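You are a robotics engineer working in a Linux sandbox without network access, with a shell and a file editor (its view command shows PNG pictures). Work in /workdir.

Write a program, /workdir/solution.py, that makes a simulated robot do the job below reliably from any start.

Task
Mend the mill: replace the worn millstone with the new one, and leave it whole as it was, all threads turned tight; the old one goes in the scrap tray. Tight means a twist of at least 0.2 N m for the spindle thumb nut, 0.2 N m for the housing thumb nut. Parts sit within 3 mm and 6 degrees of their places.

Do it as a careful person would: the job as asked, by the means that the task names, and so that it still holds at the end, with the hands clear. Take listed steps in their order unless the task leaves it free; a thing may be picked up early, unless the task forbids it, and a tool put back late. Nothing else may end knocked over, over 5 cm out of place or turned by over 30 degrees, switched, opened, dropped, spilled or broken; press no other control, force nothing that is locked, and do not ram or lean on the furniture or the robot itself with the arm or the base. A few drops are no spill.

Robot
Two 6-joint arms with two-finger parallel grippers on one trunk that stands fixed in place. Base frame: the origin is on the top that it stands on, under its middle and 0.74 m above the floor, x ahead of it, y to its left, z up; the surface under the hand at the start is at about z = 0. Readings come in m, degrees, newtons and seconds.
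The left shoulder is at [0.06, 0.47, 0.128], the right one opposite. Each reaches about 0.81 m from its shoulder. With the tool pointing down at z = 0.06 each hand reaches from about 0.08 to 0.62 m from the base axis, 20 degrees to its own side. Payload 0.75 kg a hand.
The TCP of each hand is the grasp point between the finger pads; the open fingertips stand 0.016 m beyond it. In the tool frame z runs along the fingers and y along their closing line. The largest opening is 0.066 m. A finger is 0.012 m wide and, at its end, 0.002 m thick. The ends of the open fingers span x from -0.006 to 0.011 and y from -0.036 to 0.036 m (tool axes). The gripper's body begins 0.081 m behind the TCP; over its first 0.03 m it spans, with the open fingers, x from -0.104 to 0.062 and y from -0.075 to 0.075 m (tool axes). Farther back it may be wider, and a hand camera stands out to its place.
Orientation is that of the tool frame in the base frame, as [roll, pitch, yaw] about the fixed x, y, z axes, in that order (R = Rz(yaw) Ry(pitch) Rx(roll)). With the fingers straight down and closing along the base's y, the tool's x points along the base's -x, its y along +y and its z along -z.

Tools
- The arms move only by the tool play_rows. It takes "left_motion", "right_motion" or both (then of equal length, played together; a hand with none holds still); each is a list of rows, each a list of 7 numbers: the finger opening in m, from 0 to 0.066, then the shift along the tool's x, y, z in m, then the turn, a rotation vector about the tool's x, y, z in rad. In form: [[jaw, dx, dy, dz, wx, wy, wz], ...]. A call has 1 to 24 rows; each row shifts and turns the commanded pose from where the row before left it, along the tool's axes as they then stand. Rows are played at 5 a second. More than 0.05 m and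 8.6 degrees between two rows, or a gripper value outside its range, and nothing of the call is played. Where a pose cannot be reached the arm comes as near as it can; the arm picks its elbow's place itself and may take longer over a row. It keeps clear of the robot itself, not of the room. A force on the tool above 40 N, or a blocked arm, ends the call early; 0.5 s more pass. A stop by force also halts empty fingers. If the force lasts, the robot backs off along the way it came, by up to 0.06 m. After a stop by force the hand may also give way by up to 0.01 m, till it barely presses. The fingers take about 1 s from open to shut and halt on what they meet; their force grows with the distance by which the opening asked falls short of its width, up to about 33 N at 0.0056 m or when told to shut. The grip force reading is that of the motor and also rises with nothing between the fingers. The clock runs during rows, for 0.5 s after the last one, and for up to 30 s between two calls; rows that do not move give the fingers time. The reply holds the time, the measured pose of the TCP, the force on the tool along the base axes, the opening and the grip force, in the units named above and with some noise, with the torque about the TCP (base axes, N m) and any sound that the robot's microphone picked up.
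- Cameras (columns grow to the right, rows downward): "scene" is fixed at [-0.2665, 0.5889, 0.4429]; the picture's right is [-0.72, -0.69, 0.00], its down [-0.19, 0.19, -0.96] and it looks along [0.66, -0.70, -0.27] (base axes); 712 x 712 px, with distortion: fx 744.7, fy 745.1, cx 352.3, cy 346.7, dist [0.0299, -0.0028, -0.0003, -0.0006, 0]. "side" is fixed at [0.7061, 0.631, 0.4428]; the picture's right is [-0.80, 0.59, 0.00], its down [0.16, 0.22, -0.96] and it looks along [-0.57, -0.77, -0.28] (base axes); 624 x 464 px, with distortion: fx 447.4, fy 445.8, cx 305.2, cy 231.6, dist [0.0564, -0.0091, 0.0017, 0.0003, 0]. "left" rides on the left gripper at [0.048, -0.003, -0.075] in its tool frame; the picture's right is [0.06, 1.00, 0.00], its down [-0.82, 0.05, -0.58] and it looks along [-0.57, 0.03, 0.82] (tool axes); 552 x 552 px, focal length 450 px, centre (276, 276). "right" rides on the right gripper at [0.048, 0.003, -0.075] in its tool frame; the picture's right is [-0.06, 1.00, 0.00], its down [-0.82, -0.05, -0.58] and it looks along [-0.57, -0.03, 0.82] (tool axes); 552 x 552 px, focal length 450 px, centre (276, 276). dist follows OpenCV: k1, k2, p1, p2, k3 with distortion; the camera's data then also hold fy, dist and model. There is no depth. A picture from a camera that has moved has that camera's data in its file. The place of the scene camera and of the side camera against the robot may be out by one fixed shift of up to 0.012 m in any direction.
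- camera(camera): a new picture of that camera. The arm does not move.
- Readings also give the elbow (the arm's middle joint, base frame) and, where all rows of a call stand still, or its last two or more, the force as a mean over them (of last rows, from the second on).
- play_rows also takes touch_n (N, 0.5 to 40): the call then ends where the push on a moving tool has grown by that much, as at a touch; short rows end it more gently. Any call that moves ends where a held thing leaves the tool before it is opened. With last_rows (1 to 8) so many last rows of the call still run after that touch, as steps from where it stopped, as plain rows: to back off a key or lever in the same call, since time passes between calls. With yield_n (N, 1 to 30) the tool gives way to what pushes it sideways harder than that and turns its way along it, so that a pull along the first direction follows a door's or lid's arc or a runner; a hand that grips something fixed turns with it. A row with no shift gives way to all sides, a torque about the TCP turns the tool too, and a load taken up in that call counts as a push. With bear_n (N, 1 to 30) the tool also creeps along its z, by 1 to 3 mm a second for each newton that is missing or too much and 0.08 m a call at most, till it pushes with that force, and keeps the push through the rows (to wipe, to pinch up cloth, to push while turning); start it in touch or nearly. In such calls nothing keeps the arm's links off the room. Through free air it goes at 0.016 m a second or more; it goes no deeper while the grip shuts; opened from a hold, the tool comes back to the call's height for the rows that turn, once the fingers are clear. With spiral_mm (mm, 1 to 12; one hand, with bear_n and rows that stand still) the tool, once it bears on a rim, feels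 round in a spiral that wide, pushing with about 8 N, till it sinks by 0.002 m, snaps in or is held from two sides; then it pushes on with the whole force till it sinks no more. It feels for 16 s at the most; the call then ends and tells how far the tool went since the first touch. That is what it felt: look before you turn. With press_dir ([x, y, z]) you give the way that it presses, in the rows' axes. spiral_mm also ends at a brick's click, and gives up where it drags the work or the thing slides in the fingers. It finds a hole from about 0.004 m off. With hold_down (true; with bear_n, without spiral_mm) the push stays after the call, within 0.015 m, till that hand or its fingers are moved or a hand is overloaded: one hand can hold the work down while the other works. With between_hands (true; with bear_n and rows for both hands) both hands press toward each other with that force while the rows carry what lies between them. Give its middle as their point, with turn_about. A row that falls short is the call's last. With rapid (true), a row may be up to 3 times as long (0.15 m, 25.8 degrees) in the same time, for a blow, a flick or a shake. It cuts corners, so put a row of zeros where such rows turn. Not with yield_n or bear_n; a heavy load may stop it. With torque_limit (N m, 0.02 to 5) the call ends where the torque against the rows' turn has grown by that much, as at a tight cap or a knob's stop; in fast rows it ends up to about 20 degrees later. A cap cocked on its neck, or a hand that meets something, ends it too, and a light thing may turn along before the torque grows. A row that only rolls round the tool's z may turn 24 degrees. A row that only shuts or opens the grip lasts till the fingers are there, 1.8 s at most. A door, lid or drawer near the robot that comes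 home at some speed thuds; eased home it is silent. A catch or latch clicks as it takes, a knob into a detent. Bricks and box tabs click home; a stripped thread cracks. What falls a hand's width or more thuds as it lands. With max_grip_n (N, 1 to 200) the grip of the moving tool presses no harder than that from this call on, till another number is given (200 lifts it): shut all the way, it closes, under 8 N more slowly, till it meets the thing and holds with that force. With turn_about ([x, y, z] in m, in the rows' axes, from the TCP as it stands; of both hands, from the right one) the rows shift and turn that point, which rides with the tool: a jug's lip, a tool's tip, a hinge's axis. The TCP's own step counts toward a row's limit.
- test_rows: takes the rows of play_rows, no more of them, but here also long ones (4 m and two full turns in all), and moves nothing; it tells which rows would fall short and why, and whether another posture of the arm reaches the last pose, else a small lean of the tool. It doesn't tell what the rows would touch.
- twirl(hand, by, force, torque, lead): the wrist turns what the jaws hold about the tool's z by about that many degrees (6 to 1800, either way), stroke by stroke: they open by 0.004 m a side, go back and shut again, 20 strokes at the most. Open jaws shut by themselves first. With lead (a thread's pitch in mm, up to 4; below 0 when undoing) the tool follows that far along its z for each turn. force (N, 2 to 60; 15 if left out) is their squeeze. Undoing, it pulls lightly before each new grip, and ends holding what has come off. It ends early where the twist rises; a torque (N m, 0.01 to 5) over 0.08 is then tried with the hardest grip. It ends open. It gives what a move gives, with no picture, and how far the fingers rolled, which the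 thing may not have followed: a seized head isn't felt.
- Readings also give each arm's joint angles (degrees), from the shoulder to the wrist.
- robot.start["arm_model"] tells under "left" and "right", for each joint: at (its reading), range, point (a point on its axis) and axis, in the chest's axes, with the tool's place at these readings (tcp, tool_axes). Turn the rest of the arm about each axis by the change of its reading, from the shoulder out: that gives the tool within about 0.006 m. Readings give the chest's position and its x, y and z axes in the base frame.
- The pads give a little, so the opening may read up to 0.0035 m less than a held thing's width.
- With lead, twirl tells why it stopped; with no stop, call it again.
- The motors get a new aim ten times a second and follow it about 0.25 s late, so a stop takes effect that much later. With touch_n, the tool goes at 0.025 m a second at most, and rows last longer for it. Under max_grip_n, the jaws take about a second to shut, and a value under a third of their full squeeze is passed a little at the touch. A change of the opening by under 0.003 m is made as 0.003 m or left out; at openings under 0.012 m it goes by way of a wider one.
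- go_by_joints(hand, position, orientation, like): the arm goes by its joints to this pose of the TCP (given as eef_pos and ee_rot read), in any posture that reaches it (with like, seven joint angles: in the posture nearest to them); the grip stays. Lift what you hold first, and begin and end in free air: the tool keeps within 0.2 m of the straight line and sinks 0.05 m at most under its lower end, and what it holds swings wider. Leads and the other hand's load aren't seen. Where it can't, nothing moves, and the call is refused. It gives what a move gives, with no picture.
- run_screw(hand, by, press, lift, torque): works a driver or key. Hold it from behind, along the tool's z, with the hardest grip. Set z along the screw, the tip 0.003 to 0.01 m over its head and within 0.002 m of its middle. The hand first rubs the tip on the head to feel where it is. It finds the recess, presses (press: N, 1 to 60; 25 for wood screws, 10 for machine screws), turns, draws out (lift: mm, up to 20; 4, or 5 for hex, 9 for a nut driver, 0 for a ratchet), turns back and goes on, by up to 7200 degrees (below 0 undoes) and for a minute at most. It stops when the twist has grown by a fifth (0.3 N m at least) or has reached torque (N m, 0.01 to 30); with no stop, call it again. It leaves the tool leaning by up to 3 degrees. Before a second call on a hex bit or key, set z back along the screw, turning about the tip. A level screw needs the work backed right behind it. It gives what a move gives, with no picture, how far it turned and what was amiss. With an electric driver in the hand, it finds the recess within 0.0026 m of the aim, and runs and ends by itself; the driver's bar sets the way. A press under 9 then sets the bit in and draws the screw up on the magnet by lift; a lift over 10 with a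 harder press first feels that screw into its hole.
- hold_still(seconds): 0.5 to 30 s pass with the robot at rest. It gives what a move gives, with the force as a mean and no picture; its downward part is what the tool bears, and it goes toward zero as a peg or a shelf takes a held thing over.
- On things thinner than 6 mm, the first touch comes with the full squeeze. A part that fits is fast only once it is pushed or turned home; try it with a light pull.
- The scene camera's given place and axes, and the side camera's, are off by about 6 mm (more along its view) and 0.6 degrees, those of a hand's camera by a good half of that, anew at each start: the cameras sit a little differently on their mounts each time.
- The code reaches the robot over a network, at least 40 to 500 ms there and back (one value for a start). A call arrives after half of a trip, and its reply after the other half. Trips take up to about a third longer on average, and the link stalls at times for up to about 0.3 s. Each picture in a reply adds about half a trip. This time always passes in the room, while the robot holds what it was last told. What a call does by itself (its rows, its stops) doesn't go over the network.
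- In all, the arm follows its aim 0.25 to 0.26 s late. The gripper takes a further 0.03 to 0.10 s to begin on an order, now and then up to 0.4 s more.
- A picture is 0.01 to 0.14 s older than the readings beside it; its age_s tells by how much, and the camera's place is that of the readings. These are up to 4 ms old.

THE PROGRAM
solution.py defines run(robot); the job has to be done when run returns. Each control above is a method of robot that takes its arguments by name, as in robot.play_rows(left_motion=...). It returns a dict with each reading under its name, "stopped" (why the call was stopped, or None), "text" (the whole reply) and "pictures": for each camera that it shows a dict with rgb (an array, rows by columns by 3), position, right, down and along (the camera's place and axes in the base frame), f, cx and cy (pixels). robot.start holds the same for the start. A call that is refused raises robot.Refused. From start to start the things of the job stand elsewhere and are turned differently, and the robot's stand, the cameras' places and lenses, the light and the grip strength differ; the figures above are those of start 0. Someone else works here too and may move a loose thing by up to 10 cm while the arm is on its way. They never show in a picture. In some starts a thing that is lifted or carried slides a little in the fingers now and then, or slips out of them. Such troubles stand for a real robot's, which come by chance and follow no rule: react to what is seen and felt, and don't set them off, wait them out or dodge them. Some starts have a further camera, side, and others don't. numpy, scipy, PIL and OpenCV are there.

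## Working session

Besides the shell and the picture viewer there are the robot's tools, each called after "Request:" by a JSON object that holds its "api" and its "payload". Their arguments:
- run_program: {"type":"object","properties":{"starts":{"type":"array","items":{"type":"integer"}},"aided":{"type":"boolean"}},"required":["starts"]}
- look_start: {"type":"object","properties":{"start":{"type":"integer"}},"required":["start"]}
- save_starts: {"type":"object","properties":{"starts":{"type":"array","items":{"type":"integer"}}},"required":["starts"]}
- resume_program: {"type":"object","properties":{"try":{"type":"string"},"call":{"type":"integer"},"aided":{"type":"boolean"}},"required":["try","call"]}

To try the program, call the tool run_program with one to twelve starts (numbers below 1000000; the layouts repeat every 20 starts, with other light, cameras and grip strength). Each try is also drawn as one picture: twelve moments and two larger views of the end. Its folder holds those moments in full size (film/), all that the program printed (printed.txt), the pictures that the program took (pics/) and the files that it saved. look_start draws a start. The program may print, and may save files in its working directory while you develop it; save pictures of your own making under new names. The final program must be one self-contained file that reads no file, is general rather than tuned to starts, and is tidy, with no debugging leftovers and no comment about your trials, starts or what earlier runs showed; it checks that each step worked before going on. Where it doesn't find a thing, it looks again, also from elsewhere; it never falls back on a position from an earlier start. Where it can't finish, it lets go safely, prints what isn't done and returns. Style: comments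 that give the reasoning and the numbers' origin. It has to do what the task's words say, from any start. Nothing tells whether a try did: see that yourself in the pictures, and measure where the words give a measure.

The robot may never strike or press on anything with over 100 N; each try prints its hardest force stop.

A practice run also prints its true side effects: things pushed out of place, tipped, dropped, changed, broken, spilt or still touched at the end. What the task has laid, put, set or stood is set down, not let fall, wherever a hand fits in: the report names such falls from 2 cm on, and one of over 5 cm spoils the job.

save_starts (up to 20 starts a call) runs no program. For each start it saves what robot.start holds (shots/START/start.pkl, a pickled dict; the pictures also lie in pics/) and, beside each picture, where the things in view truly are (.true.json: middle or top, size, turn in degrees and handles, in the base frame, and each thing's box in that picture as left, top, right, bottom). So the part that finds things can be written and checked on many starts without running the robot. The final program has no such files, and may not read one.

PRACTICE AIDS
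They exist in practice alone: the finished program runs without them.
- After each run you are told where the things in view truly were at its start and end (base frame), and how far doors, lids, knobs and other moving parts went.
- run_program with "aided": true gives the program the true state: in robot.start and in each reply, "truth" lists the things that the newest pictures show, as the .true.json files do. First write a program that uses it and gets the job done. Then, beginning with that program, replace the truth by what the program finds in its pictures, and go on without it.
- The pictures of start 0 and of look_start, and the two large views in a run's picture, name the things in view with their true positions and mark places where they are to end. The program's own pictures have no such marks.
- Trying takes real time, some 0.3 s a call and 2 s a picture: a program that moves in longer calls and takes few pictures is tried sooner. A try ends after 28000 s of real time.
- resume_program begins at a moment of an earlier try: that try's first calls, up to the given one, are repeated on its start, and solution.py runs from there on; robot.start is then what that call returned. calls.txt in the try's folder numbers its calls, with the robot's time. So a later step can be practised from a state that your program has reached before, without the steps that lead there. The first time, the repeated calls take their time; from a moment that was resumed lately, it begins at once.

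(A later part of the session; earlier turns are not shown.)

```bash
cd /workdir && cat src/c_shapes.py src/d_arm.py
```

```text
# ---------------------------------------------------------------- the things
# Sizes were measured from hand camera pictures. The mill's frame has its origin on
# the table under the spindle, y along the two studs and x away from the robot.

BOARD = 0.014       # top of the work board
DECK = 0.099        # top of the mill's body
STUD = 0.076        # from the spindle to each stud
TRAY_FLOOR = 0.004
OPEN = 0.066        # the fingers' widest


def ring(radius, z, y=0.):
    angles = np.arange(40) * np.pi / 20
    return np.c_[radius * np.cos(angles), y + radius * np.sin(angles), np.full(40, z)]


def lathe(*profile, y=0.):
    return np.vstack([ring(radius, z, y) for radius, z in profile])


def rod(radius, low, high, y=0.):
    return lathe((radius, low), (radius, high), y=y)


def block(low, high, radius=1e-4):
    """A box with rounded edges."""
    ways = np.array([w for w in np.ndindex(3, 3, 3) if max(w) == 2], float)
    ways *= radius / norm(ways, axis=1, keepdims=True)
    return np.vstack([np.where(side, high, low) + (ways - radius) * (2 * np.array(side) - 1)
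                      for side in np.ndindex(2, 2, 2)])


def fingers(opening, kind='screen'):
    """The two fingers in the tool frame; as a screen they are given a safety margin."""
    margin = 0.0012 if kind == 'screen' else 0.
    corners = ((0.0049, -margin, 0.016), (0.0049, 0.0015 + margin, 0.016),
               (0.0236, 0.0042 - margin, -0.045), (0.0158, 0.0317 + margin, -0.045))
    return [Piece(np.array([(0.0034 + x * (width + margin), side * (opening / 2 + y), z + margin)
                            for x in (1, -1) for width, y, z in corners]), 'black', kind)
            for side in (1, -1)]


def hand_points(opening):
    """Points on the fingers and on the underside of the gripper's body, for keeping clear."""
    points = [grid(1, 1 / 8) * (0.083, 0.075, 0) + (-0.021, 0, -0.081)]
    for finger in fingers(opening, 'solid'):
        tips, roots = finger.points[[0, 1, 4, 5]], finger.points[[2, 3, 6, 7]]
        points += [tips + (roots - tips) * t for t in np.linspace(0, 1.5, 10)]
    return np.vstack(points)


def pin(radius, low, high, y=0.):
    return Piece(lathe((radius, low), (radius, high - 0.0015), (radius - 0.0008, high), y=y), 'steel')


def wheel(colour, radius, bore, low, high):
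    return [Piece(rod(radius, low, high), colour), Piece(ring(radius, high), colour, 'face'),
            Piece(ring(bore, high), colour, 'hole')]


def bin_of(x, y, height, colour):
    """A floor and eight walls, 3 mm thick; the short ones stand for the rounded corners."""
    rim = np.array([(x, y - 0.006), (x - 0.006, y), (0.006 - x, y), (-x, y - 0.006)])
    rim = np.vstack([rim, -rim])
    plans = [(rim, TRAY_FLOOR)] + [(np.vstack([side, side * (1 - 0.003 / x, 1 - 0.003 / y)]), height)
                                   for side in np.stack([rim, np.roll(rim, 1, 0)], 1)]
    return [Piece(np.array([(*p, z) for p in plan for z in (0.0015, top)]), colour) for plan, top in plans]


BODY = [Piece(block((-0.0545, -0.0995, 0.016), (0.0545, 0.0995, 0.099), 0.006), 'green'),
        Piece(block((-0.078, -0.014, 0.05), (-0.054, 0.014, 0.083)), 'steel', 'screen'),
        Piece(rod(0.0219, 0.099, 0.103), 'steel'), pin(0.00375, 0.103, 0.135),
        pin(0.0029, 0.099, 0.119, STUD), pin(0.0029, 0.099, 0.119, -STUD)]
HOUSING = [Piece(np.vstack([rod(0.0399, 0, 0.006), rod(0.0134, 0, 0.006, STUD),
                            rod(0.0134, 0, 0.006, -STUD)]), 'grey'),
           Piece(rod(0.0362, 0.006, 0.036), 'grey'), Piece(rod(0.0252, 0.036, 0.062), 'grey'),
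           Piece(ring(0.0179, 0.062), 'grey', 'hole'),
           Piece(ring(0.0039, 0.006, STUD), 'grey', 'hole'),
           Piece(ring(0.0039, 0.006, -STUD), 'grey', 'hole')]
# The funnel's rim is white on white, and its edges vanish in some light, so they count little.
FUNNEL = [Piece(rod(0.017, 0, 0.012), 'white'), Piece(rod(0.0252, 0.012, 0.0217), 'white'),
          Piece(lathe((0.0252, 0.0217), (0.0505, 0.0499), (0.0505, 0.072)), 'white'),
          Piece(ring(0.0505, 0.072), 'white', 'face', 0.3), Piece(ring(0.0465, 0.072), 'white', 'hole', 0.3),
          Piece(ring(0.0136, 0.022), 'white', 'throat')]
NUT = [Piece(rod(0.0076, 0, 0.0092), 'black')] + wheel('black', 0.01305, 0.0032, 0.0092, 0.020)
SPINDLE_NUT = [Piece(rod(0.0076, 0, 0.0068), 'brass')] + wheel('brass', 0.01305, 0.0041, 0.0068, 0.018)
WORN_STONE = wheel('worn', 0.028, 0.0044, 0, 0.020)
NEW_STONE = wheel('stone', 0.028, 0.0044, 0, 0.020)
TRAY = bin_of(0.0493, 0.0595, 0.0265, 'red')


class Thing:
    """A part, with its origin in the middle of its underside.

    pose is in the mill's frame, or in the tool frame while an arm holds it, or None while it
    is not known. seat is its place in the mill. The fingers take it where it is width wide,
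    with the TCP at hold, as [off its axis, up]. On its way in it meets its stud or rim at
    entry above the seat, and slides down to rest above the seat, where a thread begins."""

    def __init__(self, name, pieces, seat=None, width=0., hold=(0, 0), entry=0., rest=0.):
        self.name, self.pieces = name, pieces
        self.width, self.hold, self.entry, self.rest = width, hold, entry, rest
        self.opening = min(OPEN, width + 0.016)     # of the fingers, to take it or let it go
        self.seat = self.pose = None if seat is None else frame(seat)
        self.seated, self.holder, self.tight = seat is not None, None, True
        self.taken = None           # how it lay in the fingers when they shut
        self.last = np.eye(4)       # where it was when it got lost
        self.points = np.vstack([p.points for p in pieces])
        self.radius = norm(self.points[:, :2], axis=1).max()
        self.height = self.points[:, 2].max()
        self.round = np.ptp(self.points[:, 1]) < 1.05 * np.ptp(self.points[:, 0])

    @property
    def place(self):
        """Its pose in the mill's frame, held or not."""
        return self.holder.pose @ self.pose if self.holder else self.pose

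    @property
    def lying(self):
        return self.pose is not None and not self.seated and not self.holder

    def leave(self, pose):
        """Notes that it now stands by itself at pose, or with None, that it is lost."""
        if self.pose is not None:
            self.last = self.place
        if self.holder:
            self.holder.held = None
        self.pose, self.holder, self.seated = pose, None, False


class Trouble(Exception):
    """A step did not go as it should."""


# ---------------------------------------------------------------- an arm

JOINTS = [0, 1, 3, 4, 5, 6]     # of the seven readings, the third is no real joint
# Measured by stepping the joints to and fro: each stops this far short of its aim,
FRICTION = np.radians([0.22, 0.6, 0.43, 0.2, 0.25, 0.35])
# and the weight bends it by this much for each metre of lever.
SOFTNESS = np.radians([0, 2.4, 1.5, 0, 1.5, 0])


class Chain:
    """Kinematics in the base frame, from the arm model of the start."""

    def __init__(self, start, hand):
        model, chest = start['arm_model'][hand], np.array(start['chest position'])
        self.zero = np.radians(model['at'])[JOINTS]
        self.limits = np.radians(model['range'])[JOINTS]
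        self.points = np.array(model['point'])[JOINTS] + chest
        self.axes = np.array(model['axis'])[JOINTS]
        self.axes /= norm(self.axes, axis=1, keepdims=True)
        self.tool = frame(model['tcp'] + chest, Rotation.from_matrix(
            np.array(model['tool_axes']).T).as_matrix())

    def forward(self, q):
        """The tool's pose and its Jacobian."""
        G, axes, points = np.eye(4), [], []
        for axis, point, R in zip(self.axes, self.points, turn(self.axes * (q - self.zero)[:, None])):
            axes.append(G[:3, :3] @ axis)
            points.append(apply(G, point))
            G = G @ frame(point - R @ point, R)
        T = G @ self.tool
        return T, np.c_[np.cross(axes, T[:3, 3] - points), axes].T

    def inverse(self, T, q):
        for _ in range(40):
            U, J = self.forward(q)
            error = gap(T, U)
            if np.abs(error).max() < 1e-5:
                break
            step = np.linalg.solve(J.T @ J + 1e-5 * np.eye(6), J.T @ error)
            q = q + step / max(1, 2 * np.abs(step).max())
            q[2] = max(q[2], 0.25)      # the elbow must not pass through its stretch
        return q


class Arm:
    """An arm, moved in the mill's frame.

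    The true tool lies millimetres and degrees from the read one, mostly by a fixed offset in
    each joint. Every picture of the mill refines, in a Kalman filter, these offsets, the
    robot's place against the mill, and a small rest that holds only near the present pose."""

    REST = spread(0.0007, 0.2)
    OFFSETS = np.diag(np.radians([1.5, 1.5, 1.5, 2.5, 2, 2.5]) ** 2)
    # What is added to the doubt when a picture does not agree with the filter.
    SLACK = block_diag(OFFSETS / 6, spread((0.004, 0.004, 0.001), (0.15, 0.15, 1)), np.zeros((6, 6)))

    def __init__(self, robot, hand):
        self.robot, self.hand = robot, hand
        self.side = 1 if hand == 'left' else -1
        self.chain = Chain(robot.start, hand)
        self.wrist = np.sign(self.chain.axes[5] @ self.chain.tool[:3, 2])
        self.note(robot.start)
        self.jaw, self.held = OPEN, None
        self.drag = np.zeros(6)                 # the way each joint last went, -1 to 1
        self.aim = self.q - self.droop(self.q)  # what the motors are believed to aim at
        self.base, self.state = np.eye(4), np.zeros(18)
        self.doubt = block_diag(self.OFFSETS, spread((0, 0, 0.002), (0.3, 0.3, 0)), self.REST)
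        self.learnt_at, self.sees_mill = self.q, False
        # The camera's place in the tool frame as the pictures give it, until the fingers tell better.
        self.camera = self.mount = inv(self.read) @ self.camera_as_read(robot.start['pictures'][hand])
        self.camera_share = 0.6
        self.find_fingers(View(robot.start['pictures'][hand]))

    @staticmethod
    def camera_as_read(picture):
        axes = np.array([picture['right'], picture['down'], picture['along']]).T
        return frame(picture['position'], Rotation.from_matrix(axes).as_matrix())

    def note(self, reply):
        axes = Rotation.from_euler('xyz', reply[self.hand + '_ee_rot'], degrees=True).as_matrix()
        self.read = frame(reply[self.hand + '_eef_pos'], axes)
        self.q = self.chain.inverse(self.read, np.radians(reply[self.hand + '_joint angles'])[JOINTS])
        self.opening = reply[self.hand + '_opening']
        self.reply = reply

    def placed(self, q, state):
        return nudge(state[6:12]) @ self.base @ self.chain.forward(q + state[:6])[0] @ nudge(state[12:])

    @property
    def pose(self):
        return self.placed(self.q, self.state)

    @property
    def stand(self):
        """The robot's base frame, as this arm has learnt it."""
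        return nudge(self.state[6:12]) @ self.base

    @property
    def shoulder(self):
        return apply(self.stand, self.chain.points[1])

    def bearing(self, place):
        """The direction from the shoulder to a place: the yaw at which the wrist is not rolled."""
        way = np.subtract(place[:2], self.shoulder[:2])
        return np.arctan2(way[1], way[0])

    def joints_for(self, T, q):
        goal = inv(self.stand) @ T @ inv(nudge(self.state[12:]))
        return self.chain.inverse(goal, q + self.state[:6]) - self.state[:6]

    def reaches(self, T):
        """True if the pose is reached with the elbow still bent and the joints off their ends."""
        way = apply(inv(self.stand), T[:3, 3]) - self.chain.points[1]
        guess = np.radians([0, 20, 70, 0, 90, 0])
        guess[0] = self.chain.axes[0, 2] * np.arctan2(way[1], way[0])
        q = self.joints_for(T, guess)
        low, high = self.chain.limits.T
        return (np.abs(gap(T, self.placed(q, self.state))).max() < 1e-3 and q[2] > np.radians(24)
                and (q > low + 0.04).all() and (q < high - 0.04).all())

    # ---- learning from pictures

    def unsettle(self, shift, angle):
        """Allows for the mill, which stands loose, to have slid by about this much."""
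        self.doubt[6:12, 6:12] += spread((shift, shift, 0), (0, 0, angle))

    def rebase(self, move, shift, angle):
        """Moves the robot against the mill, by a move that is known to about this much."""
        self.base, self.state[6:12] = move @ self.stand, 0
        self.unsettle(shift, angle)

    def expect(self):
        """Where the mill should lie in the camera's frame."""
        self.unsettle(0.0002, 0.05)
        fade = np.exp(-norm((self.q - self.learnt_at) * (1, 1, 1, 1, 1, 0.3)) / 0.4)
        keep = np.r_[np.ones(12), np.full(6, fade)]
        self.state, self.doubt = self.state * keep, self.doubt * np.outer(keep, keep)
        self.doubt[12:, 12:] += self.REST * max(1 - fade ** 2, 0.05)
        self.learnt_at = self.q
        pose = self.pose
        self.effect = np.array([twist(pose @ inv(self.placed(self.q, self.state + step)))
                                for step in 1e-5 * np.eye(18)]).T / 1e-5
        return inv(pose @ self.camera)

    def blur(self, doubt):
        """The covariance of the mill's expected pose, from that of the filter's state."""
        return self.effect @ doubt @ self.effect.T

    def learn(self, mill, doubt):
        """Takes in the mill's fitted pose and covariance, which already include the prior."""
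        prior = self.blur(self.doubt)
        gain = self.doubt @ self.effect.T @ np.linalg.inv(prior)
        for _ in range(3):
            self.state = self.state + gain @ twist(self.pose @ self.camera @ mill)
        self.doubt = self.doubt - gain @ (prior - doubt) @ gain.T

    def find_fingers(self, view):
        """Finds how the camera sits on its mount from where the open fingers appear. It is out most along
        its view, and the fingers' long edges fit fairly well at wrong depths too, so all are tried."""
        shape, prior = fingers(self.opening, 'solid'), inv(self.mount)
        starts = [view.scan(shape, frame((0, 0, depth)) @ prior, (), grid(0.01, 0.0005))[0]
                  for depth in np.linspace(-0.018, 0.018, 19)]
        T, _, share, _ = max((view.fit(shape, start, spread(0.004, 0.35), prior=prior, reaches=(12, 8, 4, 3))
                              for start in starts), key=lambda fit: fit[2])
        if share > self.camera_share:
            self.camera, self.camera_share = inv(T), share

    # ---- moving

    def droop(self, q):
        return -SOFTNESS * self.chain.forward(q)[1][2]

    def play(self, rows, **options):
        """Plays rows of six numbers with the present grip. Returns why they stopped, if they did."""
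        for k in range(0, len(rows), 24):
            motion = [[float(self.jaw)] + [float(x) for x in row] for row in rows[k:k + 24]]
            self.note(self.robot.play_rows(**{self.hand + '_motion': motion}, **options))
            if self.reply['stopped']:
                # A stop makes the measured pose the commanded one.
                self.drag, self.aim = np.zeros(6), self.q - self.droop(self.q)
                break
        stopped, thing = self.reply['stopped'] or '', self.held
        if thing and ('left the tool' in stopped or self.opening < thing.width - 0.008):
            thing.leave(None)
            raise Trouble(f'the {thing.name} slipped out of the fingers')
        return stopped

    def go(self, *goals, step=0.03, loaded=False, **options):
        """Moves along straight lines through the goals, slowing down at each. Each joint is
        aimed ahead by its friction and droop. Unless the tool bears on something, the error
        that is left corrects the belief about the aim, so a second call comes nearer."""
        rows, q, here = [], self.q, self.pose
        aimed = self.chain.forward(self.aim)[0]
        for goal in goals:
            way = gap(goal, here)
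            length = max(norm(way[:3]) / step, norm(way[3:]) / 0.11, 1e-6)
            marks = np.linspace(0, 1, int(np.ceil(length)) + 1)[1:]
            for mark in np.r_[marks[:-1], 1 - np.array([0.4, 0.12, 0]) / len(marks)]:
                before, q = q, self.joints_for(moved(here, mark * way), q)
                self.drag = np.clip(self.drag + (q - before) / np.radians(0.08), -1, 1)
                self.aim = q - self.droop(q) + FRICTION * self.drag
                before, aimed = aimed, self.chain.forward(self.aim)[0]
                row = twist(inv(before) @ aimed)
                parts = int(max(norm(row[:3]) / 0.048, norm(row[3:]) / 0.145)) + 1
                rows += [row / parts] * parts
            here = goal
        stopped = self.play(rows, **options)
        if not stopped and not loaded:
            self.aim = self.aim + 0.5 * (self.q - q)
        return stopped

    def grip(self, opening):
        self.jaw = opening
        self.play([np.zeros(6)])
        return self.opening

    @property
    def rolled(self):
        """The wrist's roll in degrees, clockwise as seen from above."""
        return np.degrees(self.wrist * self.q[5])

    def torque(self):
        """The wrist's clockwise twist at rest, its own friction included."""
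        self.play([np.zeros(6)] * 2)
        return -self.read[:3, 2] @ self.reply[self.hand + '_moment']

    def roll(self, to, jaw=None, step=23.9, **options):
        """Sets the jaws, then turns the last joint alone to an angle in degrees."""
        angle = np.radians(to) - self.wrist * self.aim[5]
        count = int(abs(angle) / np.radians(step)) + 1
        rows = [(0, 0, 0, 0, 0, angle / count)] * count
        if jaw is not None:
            self.jaw, rows = jaw, [np.zeros(6)] + rows
        self.aim[5] += self.wrist * angle
        self.drag[5] = np.sign(self.wrist * angle)
        return self.play(rows, **options)
```

```bash
cd /workdir && cat src/e_bench.py
```

```text
# ---------------------------------------------------------------- what is where

LEANS = (0, 0.15, 0.3, 0.45, 0.6)                               # rad; leaning out adds reach
TURNS = np.radians([0, 25, -25, 50, -50, 75, -75, 100, -100])   # rolls of the wrist, the least first


class Bench:
    """Both arms and all that is known about the things, in the mill's frame."""

    def __init__(self, robot):
        self.robot = robot
        self.arms = Arm(robot, 'left'), Arm(robot, 'right')
        # Each hold leaves the fingertips 4 to 6 mm over what the part stands on, or, on
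        # the housing's neck and the funnel's rim, as deep as their shape allows.
        self.funnel = Thing('funnel', FUNNEL, (0, 0, 0.149), 0.004, (0.0485, 0.071), 0.012)
        self.nuts = [Thing(name + ' housing nut', NUT, (0, y, 0.105), 0.0263, (0, 0.022), 0.014, 0.006)
                     for name, y in (('left', STUD), ('right', -STUD))]
        self.housing = Thing('housing', HOUSING, (0, 0, DECK), 0.0504, (0, 0.058), 0.020)
        self.spindle_nut = Thing('spindle nut', SPINDLE_NUT, (0, 0, 0.123), 0.0263, (0, 0.021),
                                 0.012, 0.0075)
        self.worn, self.new = (Thing(name, pieces, (0, 0, 0.103), 0.056, (0, 0.020), 0.032)
                               for name, pieces in (('worn stone', WORN_STONE), ('new stone', NEW_STONE)))
        self.new.leave(None)
        self.tray = Thing('scrap tray', TRAY)
        self.things = [self.funnel, *self.nuts, self.housing, self.spindle_nut, self.worn,
                       self.new, self.tray]
        self.board = np.eye(4)      # the work board's pose: the mill's own as it was first found

    def other(self, arm):
        return self.arms[arm is self.arms[0]]

    def nearest(self, place):
        """The arms, the one nearer to a place first."""
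        return sorted(self.arms, key=lambda arm: norm(arm.shoulder - place))

    def mill(self, without=None):
        """The pieces of the mill's body and of all that sits in it."""
        return BODY + [Piece(apply(t.pose, p.points), p.colour, p.kind, p.weight)
                       for t in self.things if t.seated and t is not without for p in t.pieces]

    def around(self, arm, without=None):
        """The fingers and the loose things as (piece, pose in the arm's camera) pairs."""
        tool, world = inv(arm.camera), inv(arm.pose @ arm.camera)
        pairs = [(p, tool) for p in fingers(arm.opening)]
        for t in self.things:
            if t is not without and (t.lying or t.holder):
                pairs += [(p, world @ t.place) for p in t.pieces]
        return pairs

    def level(self, place):
        """The height of what a thing would stand on at a place."""
        x, y, _ = apply(inv(self.board), (*place[:2], 0))
        if abs(place[0]) < 0.052 and abs(place[1]) < 0.097:
            return DECK
        if self.tray.lying:
            within = apply(inv(self.tray.pose), (*place[:2], 0))
            if abs(within[0]) < 0.045 and abs(within[1]) < 0.055:
                return self.tray.pose[2, 3] + TRAY_FLOOR
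        return BOARD if -0.145 < x < 0.165 and abs(y) < 0.425 else 0.

    # ---- seeing

    def picture(self, arm):
        view = View(self.robot.camera(camera=arm.hand)['pictures'][arm.hand])
        if arm.camera_share < 0.92 and arm.opening > 0.06 and not arm.held:
            arm.find_fingers(view)
        return view

    def look(self, arm, without=None):
        """Takes a picture, and corrects by it the held thing's pose and the arm's own."""
        view, thing = self.picture(arm), arm.held
        # The funnel's wall is too thin for the opening alone to tell whether it is still held.
        if thing and self.sight_held(arm, view) < 0.25 and arm.opening < 0.001:
            thing.leave(None)
            raise Trouble(f'the {thing.name} is not in the fingers')
        view.mill = self.sight_mill(arm, view, without)
        view.world, view.arm = inv(arm.pose @ arm.camera), arm
        return view

    def sight_mill(self, arm, view, without=None):
        """Fits the mill in a picture and lets the arm learn from it. False if it is not seen."""
        prior = arm.expect()
        pieces, others = self.mill(without), self.around(arm)
        if without:
            others += [(p, prior @ without.pose) for p in without.pieces]
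        doubt = arm.blur(arm.doubt)
        T, after, share, count = view.fit(pieces, prior, doubt, others, prior, (18, 12, 8, 4, 3))
        surprise = twist(inv(prior) @ T)
        odd = surprise @ np.linalg.solve(doubt, surprise) > 25
        # Parts that were put back sit off their seats by their play, so fewer edges agree then.
        refitted = any(t.seated and t.taken is not None for t in self.things)
        if odd or share < (0.52 if refitted else 0.75):
            # The mill may have slid, or the arm have learnt amiss. A fit with a looser prior
            # is believed if it rests on many edges and is clearly the better.
            doubt = arm.blur(arm.doubt + arm.SLACK)
            starts = T, view.scan(pieces, prior, others, grid(0.02, 0.0015))[0]
            loose = max((view.fit(pieces, start, doubt, others, prior, (24, 18, 12, 8, 4, 3))
                         for start in starts), key=lambda fit: fit[2])
            if loose[2] > max(0 if odd else share + 0.06, 0.5) and loose[3] > 120:
                arm.doubt = arm.doubt + arm.SLACK
                (T, after, share, count), odd = loose, False
        seen = share > 0.5 and count > 30 and not odd
        if seen:
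            arm.learn(T, after)
        return seen

    def search_mill(self, arm, view):
        """Finds the mill with no idea of its place: tries every turn of it on each large
        green patch. Moves the arm's frame onto it and returns that move, or None."""
        camera = arm.pose @ arm.camera
        green = cv2.morphologyEx((view.shades[..., 1] < -0.12).astype(np.uint8),
                                 cv2.MORPH_OPEN, np.ones((5, 5)))
        _, _, stats, middles = cv2.connectedComponentsWithStats(green)
        pieces, others, tries = self.mill(), [(p, inv(arm.camera)) for p in fingers(arm.opening)], []
        for k in 1 + np.argsort(-stats[1:, cv2.CC_STAT_AREA])[:3]:
            ray = camera[:3, :3] @ view.rays(middles[k])
            place = camera[:3, 3] + ray * (0.075 - camera[2, 3]) / min(ray[2], -1e-3)
            if stats[k, cv2.CC_STAT_AREA] > 1500 and norm(place - arm.shoulder) < 0.9:
                tries += [view.scan(pieces, inv(camera) @ frame((*place[:2], 0)) @ spin(yaw), others,
                                    grid(0.08, 0.004, inv(camera)), blur=5)
                          for yaw in np.radians(np.arange(-90, 90, 6))]
        fits = [view.fit(pieces, T, spread(0.03, 6), others, reaches=(24, 16, 12, 8, 4, 3))
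                for T, _ in sorted(tries, key=lambda t: -t[1])[:5]]
        fits = [f for f in fits if f[2] > 0.58 and f[3] > 120]
        if not fits:
            return None
        T = max(fits, key=lambda f: f[2])[0]
        if abs(heading(camera @ T)) > np.pi / 2:    # it looks the same when turned half round
            T = T @ spin(np.pi)
        move = inv(frame((*(camera @ T)[:2, 3], 0)) @ spin(heading(camera @ T)))
        arm.rebase(move, 0.05, 10)
        prior = arm.expect()
        arm.learn(*view.fit(pieces, T, arm.blur(arm.doubt), others, prior, (4, 3))[:2])
        arm.doubt = arm.doubt + arm.SLACK       # a view from this far can be a degree out
        return move

    def sight_held(self, arm, view):
        """Finds how the thing lies in the fingers. It is expected as it was taken; if it is not
        there it has slid, which it can only do along the pads or round their closing line."""
        thing, tool = arm.held, inv(arm.camera)
        world = inv(arm.pose @ arm.camera)
        others = self.around(arm, thing) + [(p, world) for p in self.mill()]
        loose = (0.003, 4) if thing.hold[0] else (0.0012, 1.5)
        fit = view.fit(thing.pieces, tool @ thing.taken, carried(spread(*loose), thing.taken),
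                       others, reaches=(16, 8, 4, 3))
        if fit[2] < 0.6:
            along = grid(0.012, 0.001, tool[:3, [0, 2]])
            starts = [view.scan(thing.pieces, tool @ frame(axes=turn((0, angle, 0))) @ thing.taken,
                                others, along) for angle in np.radians(np.arange(-32, 33, 8))]
            doubt = carried(spread((0.005, 0.001, 0.005), (3, 8, 3)), thing.taken)
            other = max((view.fit(thing.pieces, T, doubt, others, reaches=(16, 8, 4, 3))
                         for T, _ in sorted(starts, key=lambda s: -s[1])[:3]), key=lambda f: f[2])
            if other[2] > max(fit[2] + 0.12, 0.45):
                fit, thing.taken = other, arm.camera @ other[0]
        if fit[2] > 0.35:
            thing.pose = arm.camera @ fit[0]
        return fit[2]

    def sight(self, view, thing, guess, reach=0.012):
        """Looks for a thing standing within reach of a guess. Returns its pose and how well it fits."""
        others = self.around(view.arm, thing) + [(p, view.world) for p in self.mill(thing)]
        T = view.scan(thing.pieces, view.world @ guess, others, grid(reach, 0.001, view.world))[0]
        doubt = spread((0.005, 0.005, 0.001), (0.5, 0.5, 8))
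        T, _, share, count = view.fit(thing.pieces, T, doubt, others)
        T = inv(view.world) @ T
        return frame(T[:3, 3]) @ spin(heading(T)), share * (count > 20)

    def search(self, view, thing):
        """Looks for a thing all over the part of the bench that a picture shows."""
        tiles = apply(self.board, [tile for tile in grid(0.45, 0.05) if abs(tile[0]) < 0.21])
        tiles[:, 2] = [self.level(tile) for tile in tiles]
        tiles = tiles[view.inside(view.pixels(apply(view.world, tiles)), -20)]
        if thing is self.tray:
            tiles = [tile for tile in tiles if view.red(view.world @ frame(tile), 0.035) > 0.3]
        turns = [0] if thing.round else np.radians(np.arange(-90, 90, 12))
        others, shifts = self.around(view.arm)[:2], grid(0.026, 0.002, view.world)
        tries = [view.scan(thing.pieces, view.world @ frame(tile) @ spin(heading(thing.last) + angle),
                           others, shifts) for tile in tiles for angle in turns]
        finds = []
        for T, _ in sorted(tries, key=lambda t: -t[1])[:8]:
            T = inv(view.world) @ T
            T[2, 3] = self.level(T[:3, 3])
            pose, share = self.sight(view, thing, T, 0.008)
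            if share > 0.65 and self.plausible(view, thing, pose):
                finds.append((share, pose))
        if finds:
            thing.leave(max(finds, key=lambda f: f[0])[1])

    def plausible(self, view, thing, pose):
        """A find has to be mostly in view, and must not lie within something else."""
        T = view.world @ pose
        others = self.around(view.arm, thing) + [(p, view.world) for p in self.mill(thing)]
        shown, whole = (len(view.edges(thing.pieces, T, o)[0]) for o in (others, ()))
        if shown < 0.5 * whole or view.inside(view.pixels(apply(T, thing.points))).mean() < 0.7:
            return False
        if thing is self.tray:
            return view.red(T, 0.043) > 0.35
        core = (thing.points + thing.points.mean(0)) / 2
        return self.clearance(apply(pose, core), thing) > -0.002

    def overlook(self, arm, place, angle=0., leans=(0, 0.2, -0.25, 0.4, 0.6)):
        """Looks at a place from over everything, so that it shows in the upper half of
        the picture, which the fingers leave free."""
        if not arm.held:
            arm.jaw = OPEN
        for lean in leans:
            tool = downward((0, 0, 0.26), arm.bearing(place) + angle, lean)
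            camera = tool @ arm.camera
            ray = camera[:3, :3] @ (0, -0.25, 1)
            tool[:3, 3] += place - camera[:3, 3] - ray * (place[2] - camera[2, 3]) / ray[2]
            if arm.reaches(tool):
                self.travel(arm, tool)
                break
        return self.look(arm)

    def locate(self, arm):
        """Lets an arm find the mill, from one place after another over the middle of the bench."""
        for x, y, angle in ((0.24, 0.2, 0), (0.2, 0.1, 0), (0.2, 0.25, -0.6), (0.3, 0.3, -0.3),
                            (0.22, 0.38, 0.6), (0.15, 0.25, 0)):
            place = apply(arm.stand, (x, y * arm.side, 0.33))
            self.travel(arm, downward(place, arm.bearing(place) + angle * arm.side))
            move = self.search_mill(arm, self.picture(arm))
            if move is not None:
                return move
        raise Trouble('the mill cannot be found')

    def survey(self):
        """Has each arm learn where the mill is, and checks on the things on its side."""
        for arm in self.arms:
            if arm.held:
                continue
            if not (arm.sees_mill and self.overlook(arm, (0, 0, DECK), leans=(0.4, 0.2)).mill):
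                move = self.locate(arm)
                if arm.sees_mill:
                    self.follow(move, self.other(arm))
                arm.sees_mill = True
                self.overlook(arm, (0, 0, DECK), leans=(0.4, 0.2))
            for x, y in ((-0.08, 0.19), (0.06, 0.28)):
                view = self.overlook(arm, apply(self.board, (x, y * arm.side, BOARD)))
                for thing in self.things:
                    if thing.pose is None or (thing.lying and self.missing(view, thing)):
                        self.search(view, thing)
        for thing in self.things:
            self.find(thing)

    def follow(self, move, arm):
        """The mill has been moved, so all else now lies otherwise against it."""
        arm.rebase(move, 0.003, 1)
        self.board = move @ self.board
        for thing in self.things:
            thing.last = move @ thing.last
            if thing.lying:
                thing.pose = move @ thing.pose

    def missing(self, view, thing):
        shown = view.inside(view.pixels(apply(view.world @ thing.pose, thing.points))).all()
        return shown and self.sight(view, thing, thing.pose)[1] < 0.5

    def find(self, thing):
        """Looks for a lost thing, first where it last was, then farther and farther from there."""
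        last = thing.last[:3, 3] * (1, 1, 0)
        places = apply(self.board, [(x, y, 0) for x in (-0.1, 0.1) for y in np.linspace(-0.36, 0.36, 5)])
        places = [last] + sorted(places, key=lambda place: norm(place - last))
        for angle in (0, 0.7):
            for place in places:
                if thing.pose is None:
                    arm = self.nearest(place)[0]
                    self.search(self.overlook(arm, place + (0, 0, BOARD), angle * arm.side), thing)
        if thing.pose is None:
            raise Trouble(f'the {thing.name} cannot be found')

    # ---- keeping clear

    def clearance(self, points, without=None):
        """How near these points come to the mill or to a thing that lies about."""
        pairs = [(p, np.eye(4)) for p in self.mill(without)]
        pairs += [(p, t.pose) for t in self.things if t.lying and t is not without for p in t.pieces]
        return min(p.distance(apply(inv(T), points)).min() for p, T in pairs if p.planes is not None)

    def travel(self, arm, goal, alone=True):
        """Goes up, across and down, no higher than it takes to clear everything by 18 mm.
        The other arm first makes room."""
        if alone:
            self.retire(self.other(arm))
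        points = hand_points(max(arm.opening, arm.jaw))
        if arm.held:
            points = np.vstack([points, apply(arm.held.pose, arm.held.points[::3])])
        here = arm.pose
        for height in min(here[2, 3], goal[2, 3]) + np.arange(0, 0.3, 0.01):
            begin, end = (raised(T, max(height - T[2, 3], 0)) for T in (here, goal))
            way = gap(end, begin)
            marks = np.linspace(0, 1, int(norm(way[:3]) / 0.02 + norm(way[3:]) / 0.3) + 2)
            if height > 0.315 or all(self.clearance(apply(moved(begin, t * way), points)) > 0.018
                                     for t in marks):
                break
        corners = [T for T, U in ((begin, here), (end, goal)) if T[2, 3] > U[2, 3] + 0.002]
        if arm.go(*corners, goal):
            raise Trouble(f'the {arm.hand} arm met something on its way')

    def retire(self, arm):
        """Takes an arm out of the other's way, to its own side."""
        place = apply(arm.stand, (0.29, 0.44 * arm.side, 0.26))
        if norm((arm.pose[:3, 3] - place)[:2]) > 0.05:
            place[2] = np.clip(arm.pose[2, 3], 0.22, 0.33)
            self.travel(arm, downward(place, arm.bearing(place)), alone=False)
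```

```bash
cd /workdir && cat src/f_job.py
```

```text
# ---------------------------------------------------------------- handling

STROKE = 165    # degrees to either side; the wrist's range ends at 175
AJAR = 0.036    # frees a nut by 5 mm a side and still lets the fingers turn beside the housing
NEEDED = 0.2    # N m, from the task
TIGHT = 0.33    # N m: a good margin over that, and short of where the pads slip on a nut


class Job(Bench):

    # ---- choosing grips and places

    def grip_for(self, thing, pose, yaw, lean=0.):
        """The tool pose that takes a thing which stands at pose."""
        aside = thing.hold[0] * np.array([np.sin(yaw), -np.cos(yaw), 0])
        return downward(pose[:3, 3] + aside + (0, 0, thing.hold[1]), yaw, lean)

    def workable(self, arm, thing, tool, spare=0.):
        """True if the hand can come straight down to this pose and open there, with reach to spare."""
        points = apply(tool, hand_points(thing.opening))
        out = frame(apply(spin(arm.bearing(tool[:3, 3])), (spare, 0, 0.04 + thing.entry)))
        return self.clearance(points, thing) > 0.002 and arm.reaches(tool) and arm.reaches(out @ tool)

    def goal_for(self, arm, thing, held, pose, spare=0.):
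        """The pose, turned if the thing is round, to which an arm can bring a thing that
        it holds so. None if there is none."""
        unrolled = arm.bearing(pose[:3, 3]) - facing(pose @ inv(held))
        for angle in unrolled + TURNS if thing.round else [0]:
            if self.workable(arm, thing, pose @ spin(angle) @ inv(held), spare):
                return pose @ spin(angle)
        return None

    def choose_grip(self, thing, goal):
        """The arm, yaw and lean with which a thing can be taken and brought to goal. The housing
        is best gripped in line with its ears: then a tilt in the fingers moves both holes alike."""
        place = thing.pose[:3, 3]
        for lean, angle, arm in itertools.product(LEANS, TURNS, self.nearest(place)):
            yaw = angle + (arm.bearing(place) if thing.round else heading(thing.pose))
            tool = self.grip_for(thing, thing.pose, yaw, lean)
            if abs(wrap(yaw - arm.bearing(place))) < 2.1 and self.workable(arm, thing, tool) and (
                    goal is None or self.goal_for(arm, thing, inv(tool) @ thing.pose, goal, 0.015) is not None):
                return arm, yaw, lean
        raise Trouble(f'no hand can get at the {thing.name}')

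    def free_place(self, arm):
        """A place on the board for the held thing, with room for the fingers all round. The housing
        is long, so the round things go far out and leave it the middle."""
        thing = arm.held
        spots = [(x, y, BOARD) for x in np.arange(-0.11, 0.135, 0.01) for y in np.arange(-0.39, 0.395, 0.01)]
        turns = [0] if thing.round else np.radians([0, 45, -45, 90, -90])
        poses = np.array([frame(spot) @ spin(angle) for spot in spots for angle in turns])
        points = thing.points[::5] @ poses[:, :3, :3].transpose(0, 2, 1) + poses[:, None, :3, 3]
        on_board = (np.abs(points[..., :2] - (0.01, 0)) < (0.145, 0.435)).all((1, 2))
        poses, points = self.board @ poses[on_board], apply(self.board, points[on_board])
        room = np.full(len(poses), 0.045)
        for outline in [BODY[0].points] + [apply(t.pose, t.points) for t in self.things if t.lying]:
            sides = ConvexHull(outline[:, :2]).equations
            room = np.minimum(room, (points[..., :2] @ sides[:, :2].T + sides[:, 2]).max(2).min(1))
        # Near its own shoulder the arm is folded too tightly to work well.
        away = norm((poses[:, :3, 3] - arm.shoulder)[:, :2], axis=1)
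        merit = 20 * room + (1 if thing.round else -1) * norm(poses[:, :2, 3], axis=1)
        order = [k for k in np.argsort(-merit) if 0.22 < away[k] < 0.48 and room[k] > 0.012]
        for k in order[::3][:40]:
            goal = self.goal_for(arm, thing, thing.pose, poses[k])
            if goal is not None and abs(wrap(facing(goal @ inv(thing.pose)) - arm.bearing(goal[:3, 3]))) < 2:
                return goal
        raise Trouble(f'there is no room for the {thing.name}')

    # ---- taking and putting

    def descend(self, arm, goal):
        """Goes slowly down to goal, or till it touches. Returns how far above goal it is then."""
        unsure = arm.go(goal, step=0.003, loaded=True, touch_n=12)
        left = (arm.pose - goal)[2, 3]
        # The joints' friction can feign a touch. Short steps tell: after a true one it gets no farther.
        while unsure and left > 0.001:
            arm.go(raised(goal, max(left - 0.007, 0)), step=0.003, loaded=True)
            before, left = left, (arm.pose - goal)[2, 3]
            unsure = before - left > 0.0025
        return left

    def take(self, thing, goal=None):
        """Gets a thing into a hand that can bring it to goal, and returns that arm."""
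        if thing.holder:
            return thing.holder
        self.find(thing)
        arm, yaw, lean = self.choose_grip(thing, goal)
        clear = 0.026 + thing.height - thing.hold[1]    # the fingertips 10 mm over its top
        arm.jaw = min(OPEN, thing.width + 0.03)
        self.travel(arm, raised(self.grip_for(thing, thing.pose, yaw, lean), clear + 0.03))
        arm.jaw = thing.opening
        for height in (clear, clear - 0.005):
            view = self.look(arm)
            if thing.seated and not view.mill:
                raise Trouble('the mill is not where it was')
            if not thing.seated:
                thing.pose, share = self.sight(view, thing, thing.pose)
                if share < 0.45:
                    thing.leave(None)
                    raise Trouble(f'the {thing.name} is not where it was')
            tool = self.grip_for(thing, thing.pose, yaw, lean)
            arm.go(raised(tool, height), step=0.012)
        if self.descend(arm, tool) > 0.006:
            raise Trouble(f'the fingers met something at the {thing.name}')
        before = arm.pose
        if abs(arm.grip(0) - thing.width) > 0.006:
            raise Trouble(f'the fingers did not get hold of the {thing.name}')
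        seated = thing.seated
        self.hold(arm, thing, inv(before) @ thing.pose)
        self.lift(arm, thing.entry if seated else 0.005)
        self.look(arm)
        return arm

    def hold(self, arm, thing, held):
        """Notes a thing as held. Shutting, the fingers have centred it between them."""
        middle = apply(held, (0, 0, thing.hold[1]))[1]
        held[1, 3] -= middle - np.sign(middle) * thing.hold[0]
        thing.pose = thing.taken = held
        thing.holder, arm.held, thing.seated = arm, thing, False

    def lift(self, arm, length):
        """Draws the held thing straight up, off a stud of this length. The first short pull
        shows whether it is free: a long one would lift the whole mill."""
        start = arm.pose
        for height in (0.007, length + 0.008):
            arm.go(raised(start, height), step=0.004, loaded=True)
            if (arm.pose - start)[2, 3] < height - 0.0062:
                thing = arm.held
                arm.go(start, step=0.004, loaded=True)
                self.let_go(arm)
                thing.seated = norm((thing.pose - thing.seat)[:3, 3]) < thing.entry
                raise Trouble(f'the {thing.name} sticks')

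    def let_go(self, arm):
        thing = arm.held
        thing.leave(frame(thing.place[:3, 3]) @ spin(heading(thing.place)))
        arm.grip(thing.opening)

    def withdraw(self, arm):
        """Rises clear of what the open fingers stand round, and opens them for a view of it."""
        arm.go(raised(arm.pose, 0.045), step=0.012)
        if abs(arm.rolled) > 120:
            arm.roll(0)

    def set_down(self, arm, goal):
        """Stands the held thing at goal, from just above it, and sees that it stays there."""
        thing = arm.held
        arm.go(raised(goal, 0.028) @ inv(thing.pose), step=0.012)
        if self.descend(arm, raised(goal, -0.003) @ inv(thing.pose)) > 0.009:
            arm.go(raised(arm.pose, 0.03), step=0.012)
            raise Trouble(f'the {thing.name} met something on its way down')
        self.let_go(arm)
        thing.pose[2, 3] = goal[2, 3]
        self.withdraw(arm)
        thing.pose, share = self.sight(self.look(arm), thing, thing.pose)
        if share < 0.4:
            thing.leave(None)
            raise Trouble(f'the {thing.name} did not stay where it was put')

    def park(self, arm):
        goal = self.free_place(arm)
        self.travel(arm, raised(goal, 0.045) @ inv(arm.held.pose))
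        self.look(arm)
        self.set_down(arm, goal)

    def reachable(self, arm, pose):
        """goal_for the held thing; if the grip does not allow it, the thing is put by."""
        thing = arm.held
        goal = self.goal_for(arm, thing, thing.pose, pose)
        if goal is None:
            self.park(arm)
            raise Trouble(f'the {thing.name} has to be gripped anew')
        return goal

    def insert(self, arm):
        """Brings the held thing onto its stud, or into its rim. The play there is about 1 mm, and
        so is the arm's aim, so it pecks lightly: a map tells where the way in is likely to be, and
        each peck that lands on the edge rules out the spot under it."""
        thing = arm.held
        goal = self.reachable(arm, thing.seat)

        def over(height, aside=(0, 0, 0)):
            return frame((*aside[:2], height)) @ goal @ spin(aside[2]) @ inv(thing.pose)

        def off():
            return (thing.place - goal)[:3, 3]

        # The housing hides the mill from right above. From 0.15 m nearer the robot the mill shows
        # between the fingers, and from 0.03 m its near edge shows beside the housing.
        self.travel(arm, over(thing.entry + 0.036, (0 if thing.round else -0.15, 0, 0)))
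        if not self.look(arm).mill:
            raise Trouble('the mill is not where it was')
        if not thing.round:
            arm.go(over(thing.entry + 0.036, (-0.03, 0, 0)))
            self.look(arm)
            arm.go(over(thing.entry + 0.033), step=0.012)
        spots = grid(0.004, 0.0002)[:, :2]
        chance = np.exp(-0.5 * (norm(spots, axis=1) / 0.0011) ** 2)
        catches = np.exp(-(norm(spots[:, None] - spots, axis=2) / 0.0011) ** 4)
        for peck in range(14):
            aside = (*spots[(catches @ chance).argmax()], 0 if thing.round else 0.008 * (0, 0, 1, -1)[peck % 4])
            if peck % 3 == 0:
                arm.go(over(thing.entry + 0.013, aside), step=0.008)
                self.look(arm)
            for height in (0.008, 0.004):
                arm.go(over(thing.entry + height, aside), step=0.004)
            arm.go(over(thing.entry - 0.0055, aside), step=0.002, loaded=True)
            landed = off()[:2]
            if off()[2] < thing.entry - 0.003:
                # Slides down the stud, letting it lead sideways.
                if off()[2] > thing.rest:
                    self.descend(arm, over(thing.rest - 0.002, (*landed / 2, aside[2])))
                self.look(arm)
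                if off()[2] < thing.rest + 0.003 and tilt(thing.place) < np.radians(4):
                    self.let_go(arm)
                    thing.pose, thing.seated = raised(thing.seat, thing.rest), True
                    return
                arm.go(raised(arm.pose, thing.entry + 0.005 - off()[2]), step=0.004, loaded=True)
            chance *= 1 - 0.9 * np.exp(-(norm(spots - landed, axis=1) / 0.0011) ** 4)
        arm.go(raised(arm.pose, 0.02), step=0.008)
        self.park(arm)
        raise Trouble(f'the {thing.name} found no way in')

    def sits(self, arm, thing):
        """Sees, from above, whether a thing sits in its place."""
        view = self.look(arm, thing)
        others = self.around(arm) + [(p, view.world) for p in self.mill(thing)]
        T, _, share, _ = view.fit(thing.pieces, view.world @ thing.seat, spread((0.001, 0.001, 0.004), 2), others)
        T = inv(view.world) @ T
        return share > 0.4 and norm((T - thing.seat)[:3, 3]) < 0.003 and tilt(T) < np.radians(5)

    # ---- threads

    def straddle(self, nut):
        """Brings the open fingers of the nearer arm round a nut that is on its stud."""
        arm = self.nearest(nut.seat[:3, 3])[0]
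        tool = self.grip_for(nut, nut.seat, arm.bearing(nut.seat[:3, 3]))
        if norm((arm.pose - tool)[:3, 3]) > 0.012:
            arm.jaw = AJAR + 0.006
            self.travel(arm, raised(tool, 0.055))
            for height in (0.032, 0.024):
                if not self.look(arm).mill:
                    raise Trouble('the mill is not where it was')
                arm.go(raised(tool, height), step=0.012)
            if self.descend(arm, tool) > 0.006:
                raise Trouble(f'the fingers met something at the {nut.name}')
        return arm

    def wind_back(self, arm, nut, angle, height):
        """Opens, rolls the wrist back to an angle, and centres on the nut if it has strayed."""
        arm.roll(angle, AJAR)
        tool = self.grip_for(nut, raised(nut.seat, height), facing(arm.pose))
        if np.abs(gap(tool, arm.pose) / (0.002, 0.002, 0.003, 0.02, 0.02, 1)).max() > 1:
            arm.go(tool, step=0.01)

    def stroke(self, arm, nut, angle, **options):
        stopped = arm.roll(angle, 0, **options)
        if arm.opening < nut.width - 0.006:
            raise Trouble(f'the fingers lost the {nut.name}')
        return stopped

    def unscrew(self, nut):
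        """Undoes a nut with strokes of the wrist, and lifts it off. The threads have six turns,
        so from the seventh stroke on a light pull tries whether it is free."""
        arm = self.straddle(nut)
        nut.tight = False
        for count in range(1, 14):
            self.wind_back(arm, nut, STROKE, min(count / 8, 0.9) * nut.rest)
            self.stroke(arm, nut, -STROKE)
            if count >= 7:
                before = arm.pose
                arm.go(raised(before, 0.005), step=0.005, loaded=True)
                if (arm.pose - before)[2, 3] > 0.002:
                    break
                arm.go(before, step=0.005, loaded=True)
        else:
            raise Trouble(f'the {nut.name} does not come off')
        for each in self.arms:
            each.unsettle(0.001, 0.5)
        self.hold(arm, nut, inv(before) @ raised(nut.seat, nut.rest))
        self.lift(arm, nut.entry - nut.rest)
        arm.roll(0)

    def tighten(self, arm, nut):
        """Turns a nut on in steps of 2 degrees and reads the twist at rest, since a stop on torque
        overshoots and then springs back. The wrist's friction, read with open fingers, is taken off."""
        self.wind_back(arm, nut, -30, 0)
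        arm.roll(-24)
        friction, best = max(arm.torque(), 0.05), 0.
        arm.grip(0)
        for angle in range(-22, 8, 2):
            self.stroke(arm, nut, angle)
            best = max(best, arm.torque() - friction)
            if best > TIGHT:
                break
        arm.grip(AJAR)
        return best

    def screw(self, nut):
        """Runs a nut down and turns it tight. The last strokes are slow, to meet the seat gently."""
        arm, twists = self.straddle(nut), [0.]
        for count in range(20):
            # A stop on torque counts from the start of its call, so a stroke has to fit into one.
            sweep, step = (STROKE, 23.9) if count < 6 else (88, 8)
            self.wind_back(arm, nut, -sweep, max(0.8 - count / 7, 0) * nut.rest)
            if count in (0, 10, 13):    # a light push lets the thread take
                arm.grip(0)
                arm.go(raised(arm.pose, -0.002), loaded=True)
            if self.stroke(arm, nut, sweep, step=step, torque_limit=0.2):
                twists.append(self.tighten(arm, nut))
                if twists[-1] > TIGHT or sum(t > 1.1 * NEEDED for t in twists) > 2:
                    break
        for each in self.arms:
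            each.unsettle(0.001, 0.5)
        arm.roll(0, AJAR + 0.006)
        self.withdraw(arm)
        nut.pose = nut.seat
        nut.tight = twists[-1] > 1.1 * NEEDED and self.sits(arm, nut)

    # ---- the steps

    def take_off(self, thing):
        if thing.seated and thing.rest:
            self.unscrew(thing)
        elif thing.seated:
            self.take(thing)
        self.find(thing)
        if thing.holder or thing.pose[2, 3] > DECK / 2:
            self.park(self.take(thing))

    def scrap(self, thing):
        def floor():
            return raised(self.tray.pose, TRAY_FLOOR)

        self.find(self.tray)
        self.find(thing)
        if thing.lying and norm((thing.pose - floor())[:3, 3]) < 0.04:
            return
        arm = self.take(thing, floor())
        self.travel(arm, raised(self.reachable(arm, floor()), 0.06) @ inv(thing.pose))
        self.tray.pose, share = self.sight(self.look(arm), self.tray, self.tray.pose)
        if share < 0.4:
            self.tray.leave(None)
            raise Trouble('the scrap tray is not where it was')
        self.set_down(arm, self.reachable(arm, floor()))

    def put_on(self, thing):
        if thing.seated:        # an earlier attempt left it amiss
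            self.take_off(thing)
        arm = self.take(thing, thing.seat)
        self.insert(arm)
        if thing.rest:
            self.screw(thing)
            if not thing.tight:
                raise Trouble(f'the {thing.name} did not go down tight')
        else:
            self.withdraw(arm)
            if not self.sits(arm, thing):
                raise Trouble(f'the {thing.name} does not sit right')

    def recover(self):
        """Frees the empty hands and takes stock anew."""
        for arm in self.arms:
            if not arm.held and arm.pose[2, 3] < 0.25:
                arm.grip(max(arm.jaw, min(OPEN, arm.opening + 0.012)))
                self.withdraw(arm)
        self.survey()

    def attempt(self, step, *things):
        """Does a step, and after any trouble recovers and does it again from where things stand."""
        for count in range(6):
            try:
                if count:
                    self.recover()
                step(*things)
                return True
            except (Trouble, self.robot.Refused) as trouble:
                print(f'Trouble: {trouble}.')
        return False

    def stand_back(self):
        for arm in self.arms:
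            if arm.held:
                self.park(arm)
            self.retire(arm)

    def steps(self):
        covers = [self.funnel, *self.nuts, self.housing, self.spindle_nut]
        return ([('find the mill', self.survey)]
                + [(f'take off the {thing.name}', self.take_off, thing) for thing in covers]
                + [('put the worn stone in the scrap tray', self.scrap, self.worn)]
                + [(f'put on the {thing.name}', self.put_on, thing) for thing in [self.new] + covers[::-1]])


def run(robot):
    job = Job(robot)
    steps = job.steps()
    while steps and job.attempt(*steps[0][1:]):
        steps.pop(0)
    if not job.attempt(job.stand_back):
        steps.append(('take the hands clear',))
    print('Not done: ' + '; '.join(step[0] for step in steps) if steps else 'The mill is mended.')
```

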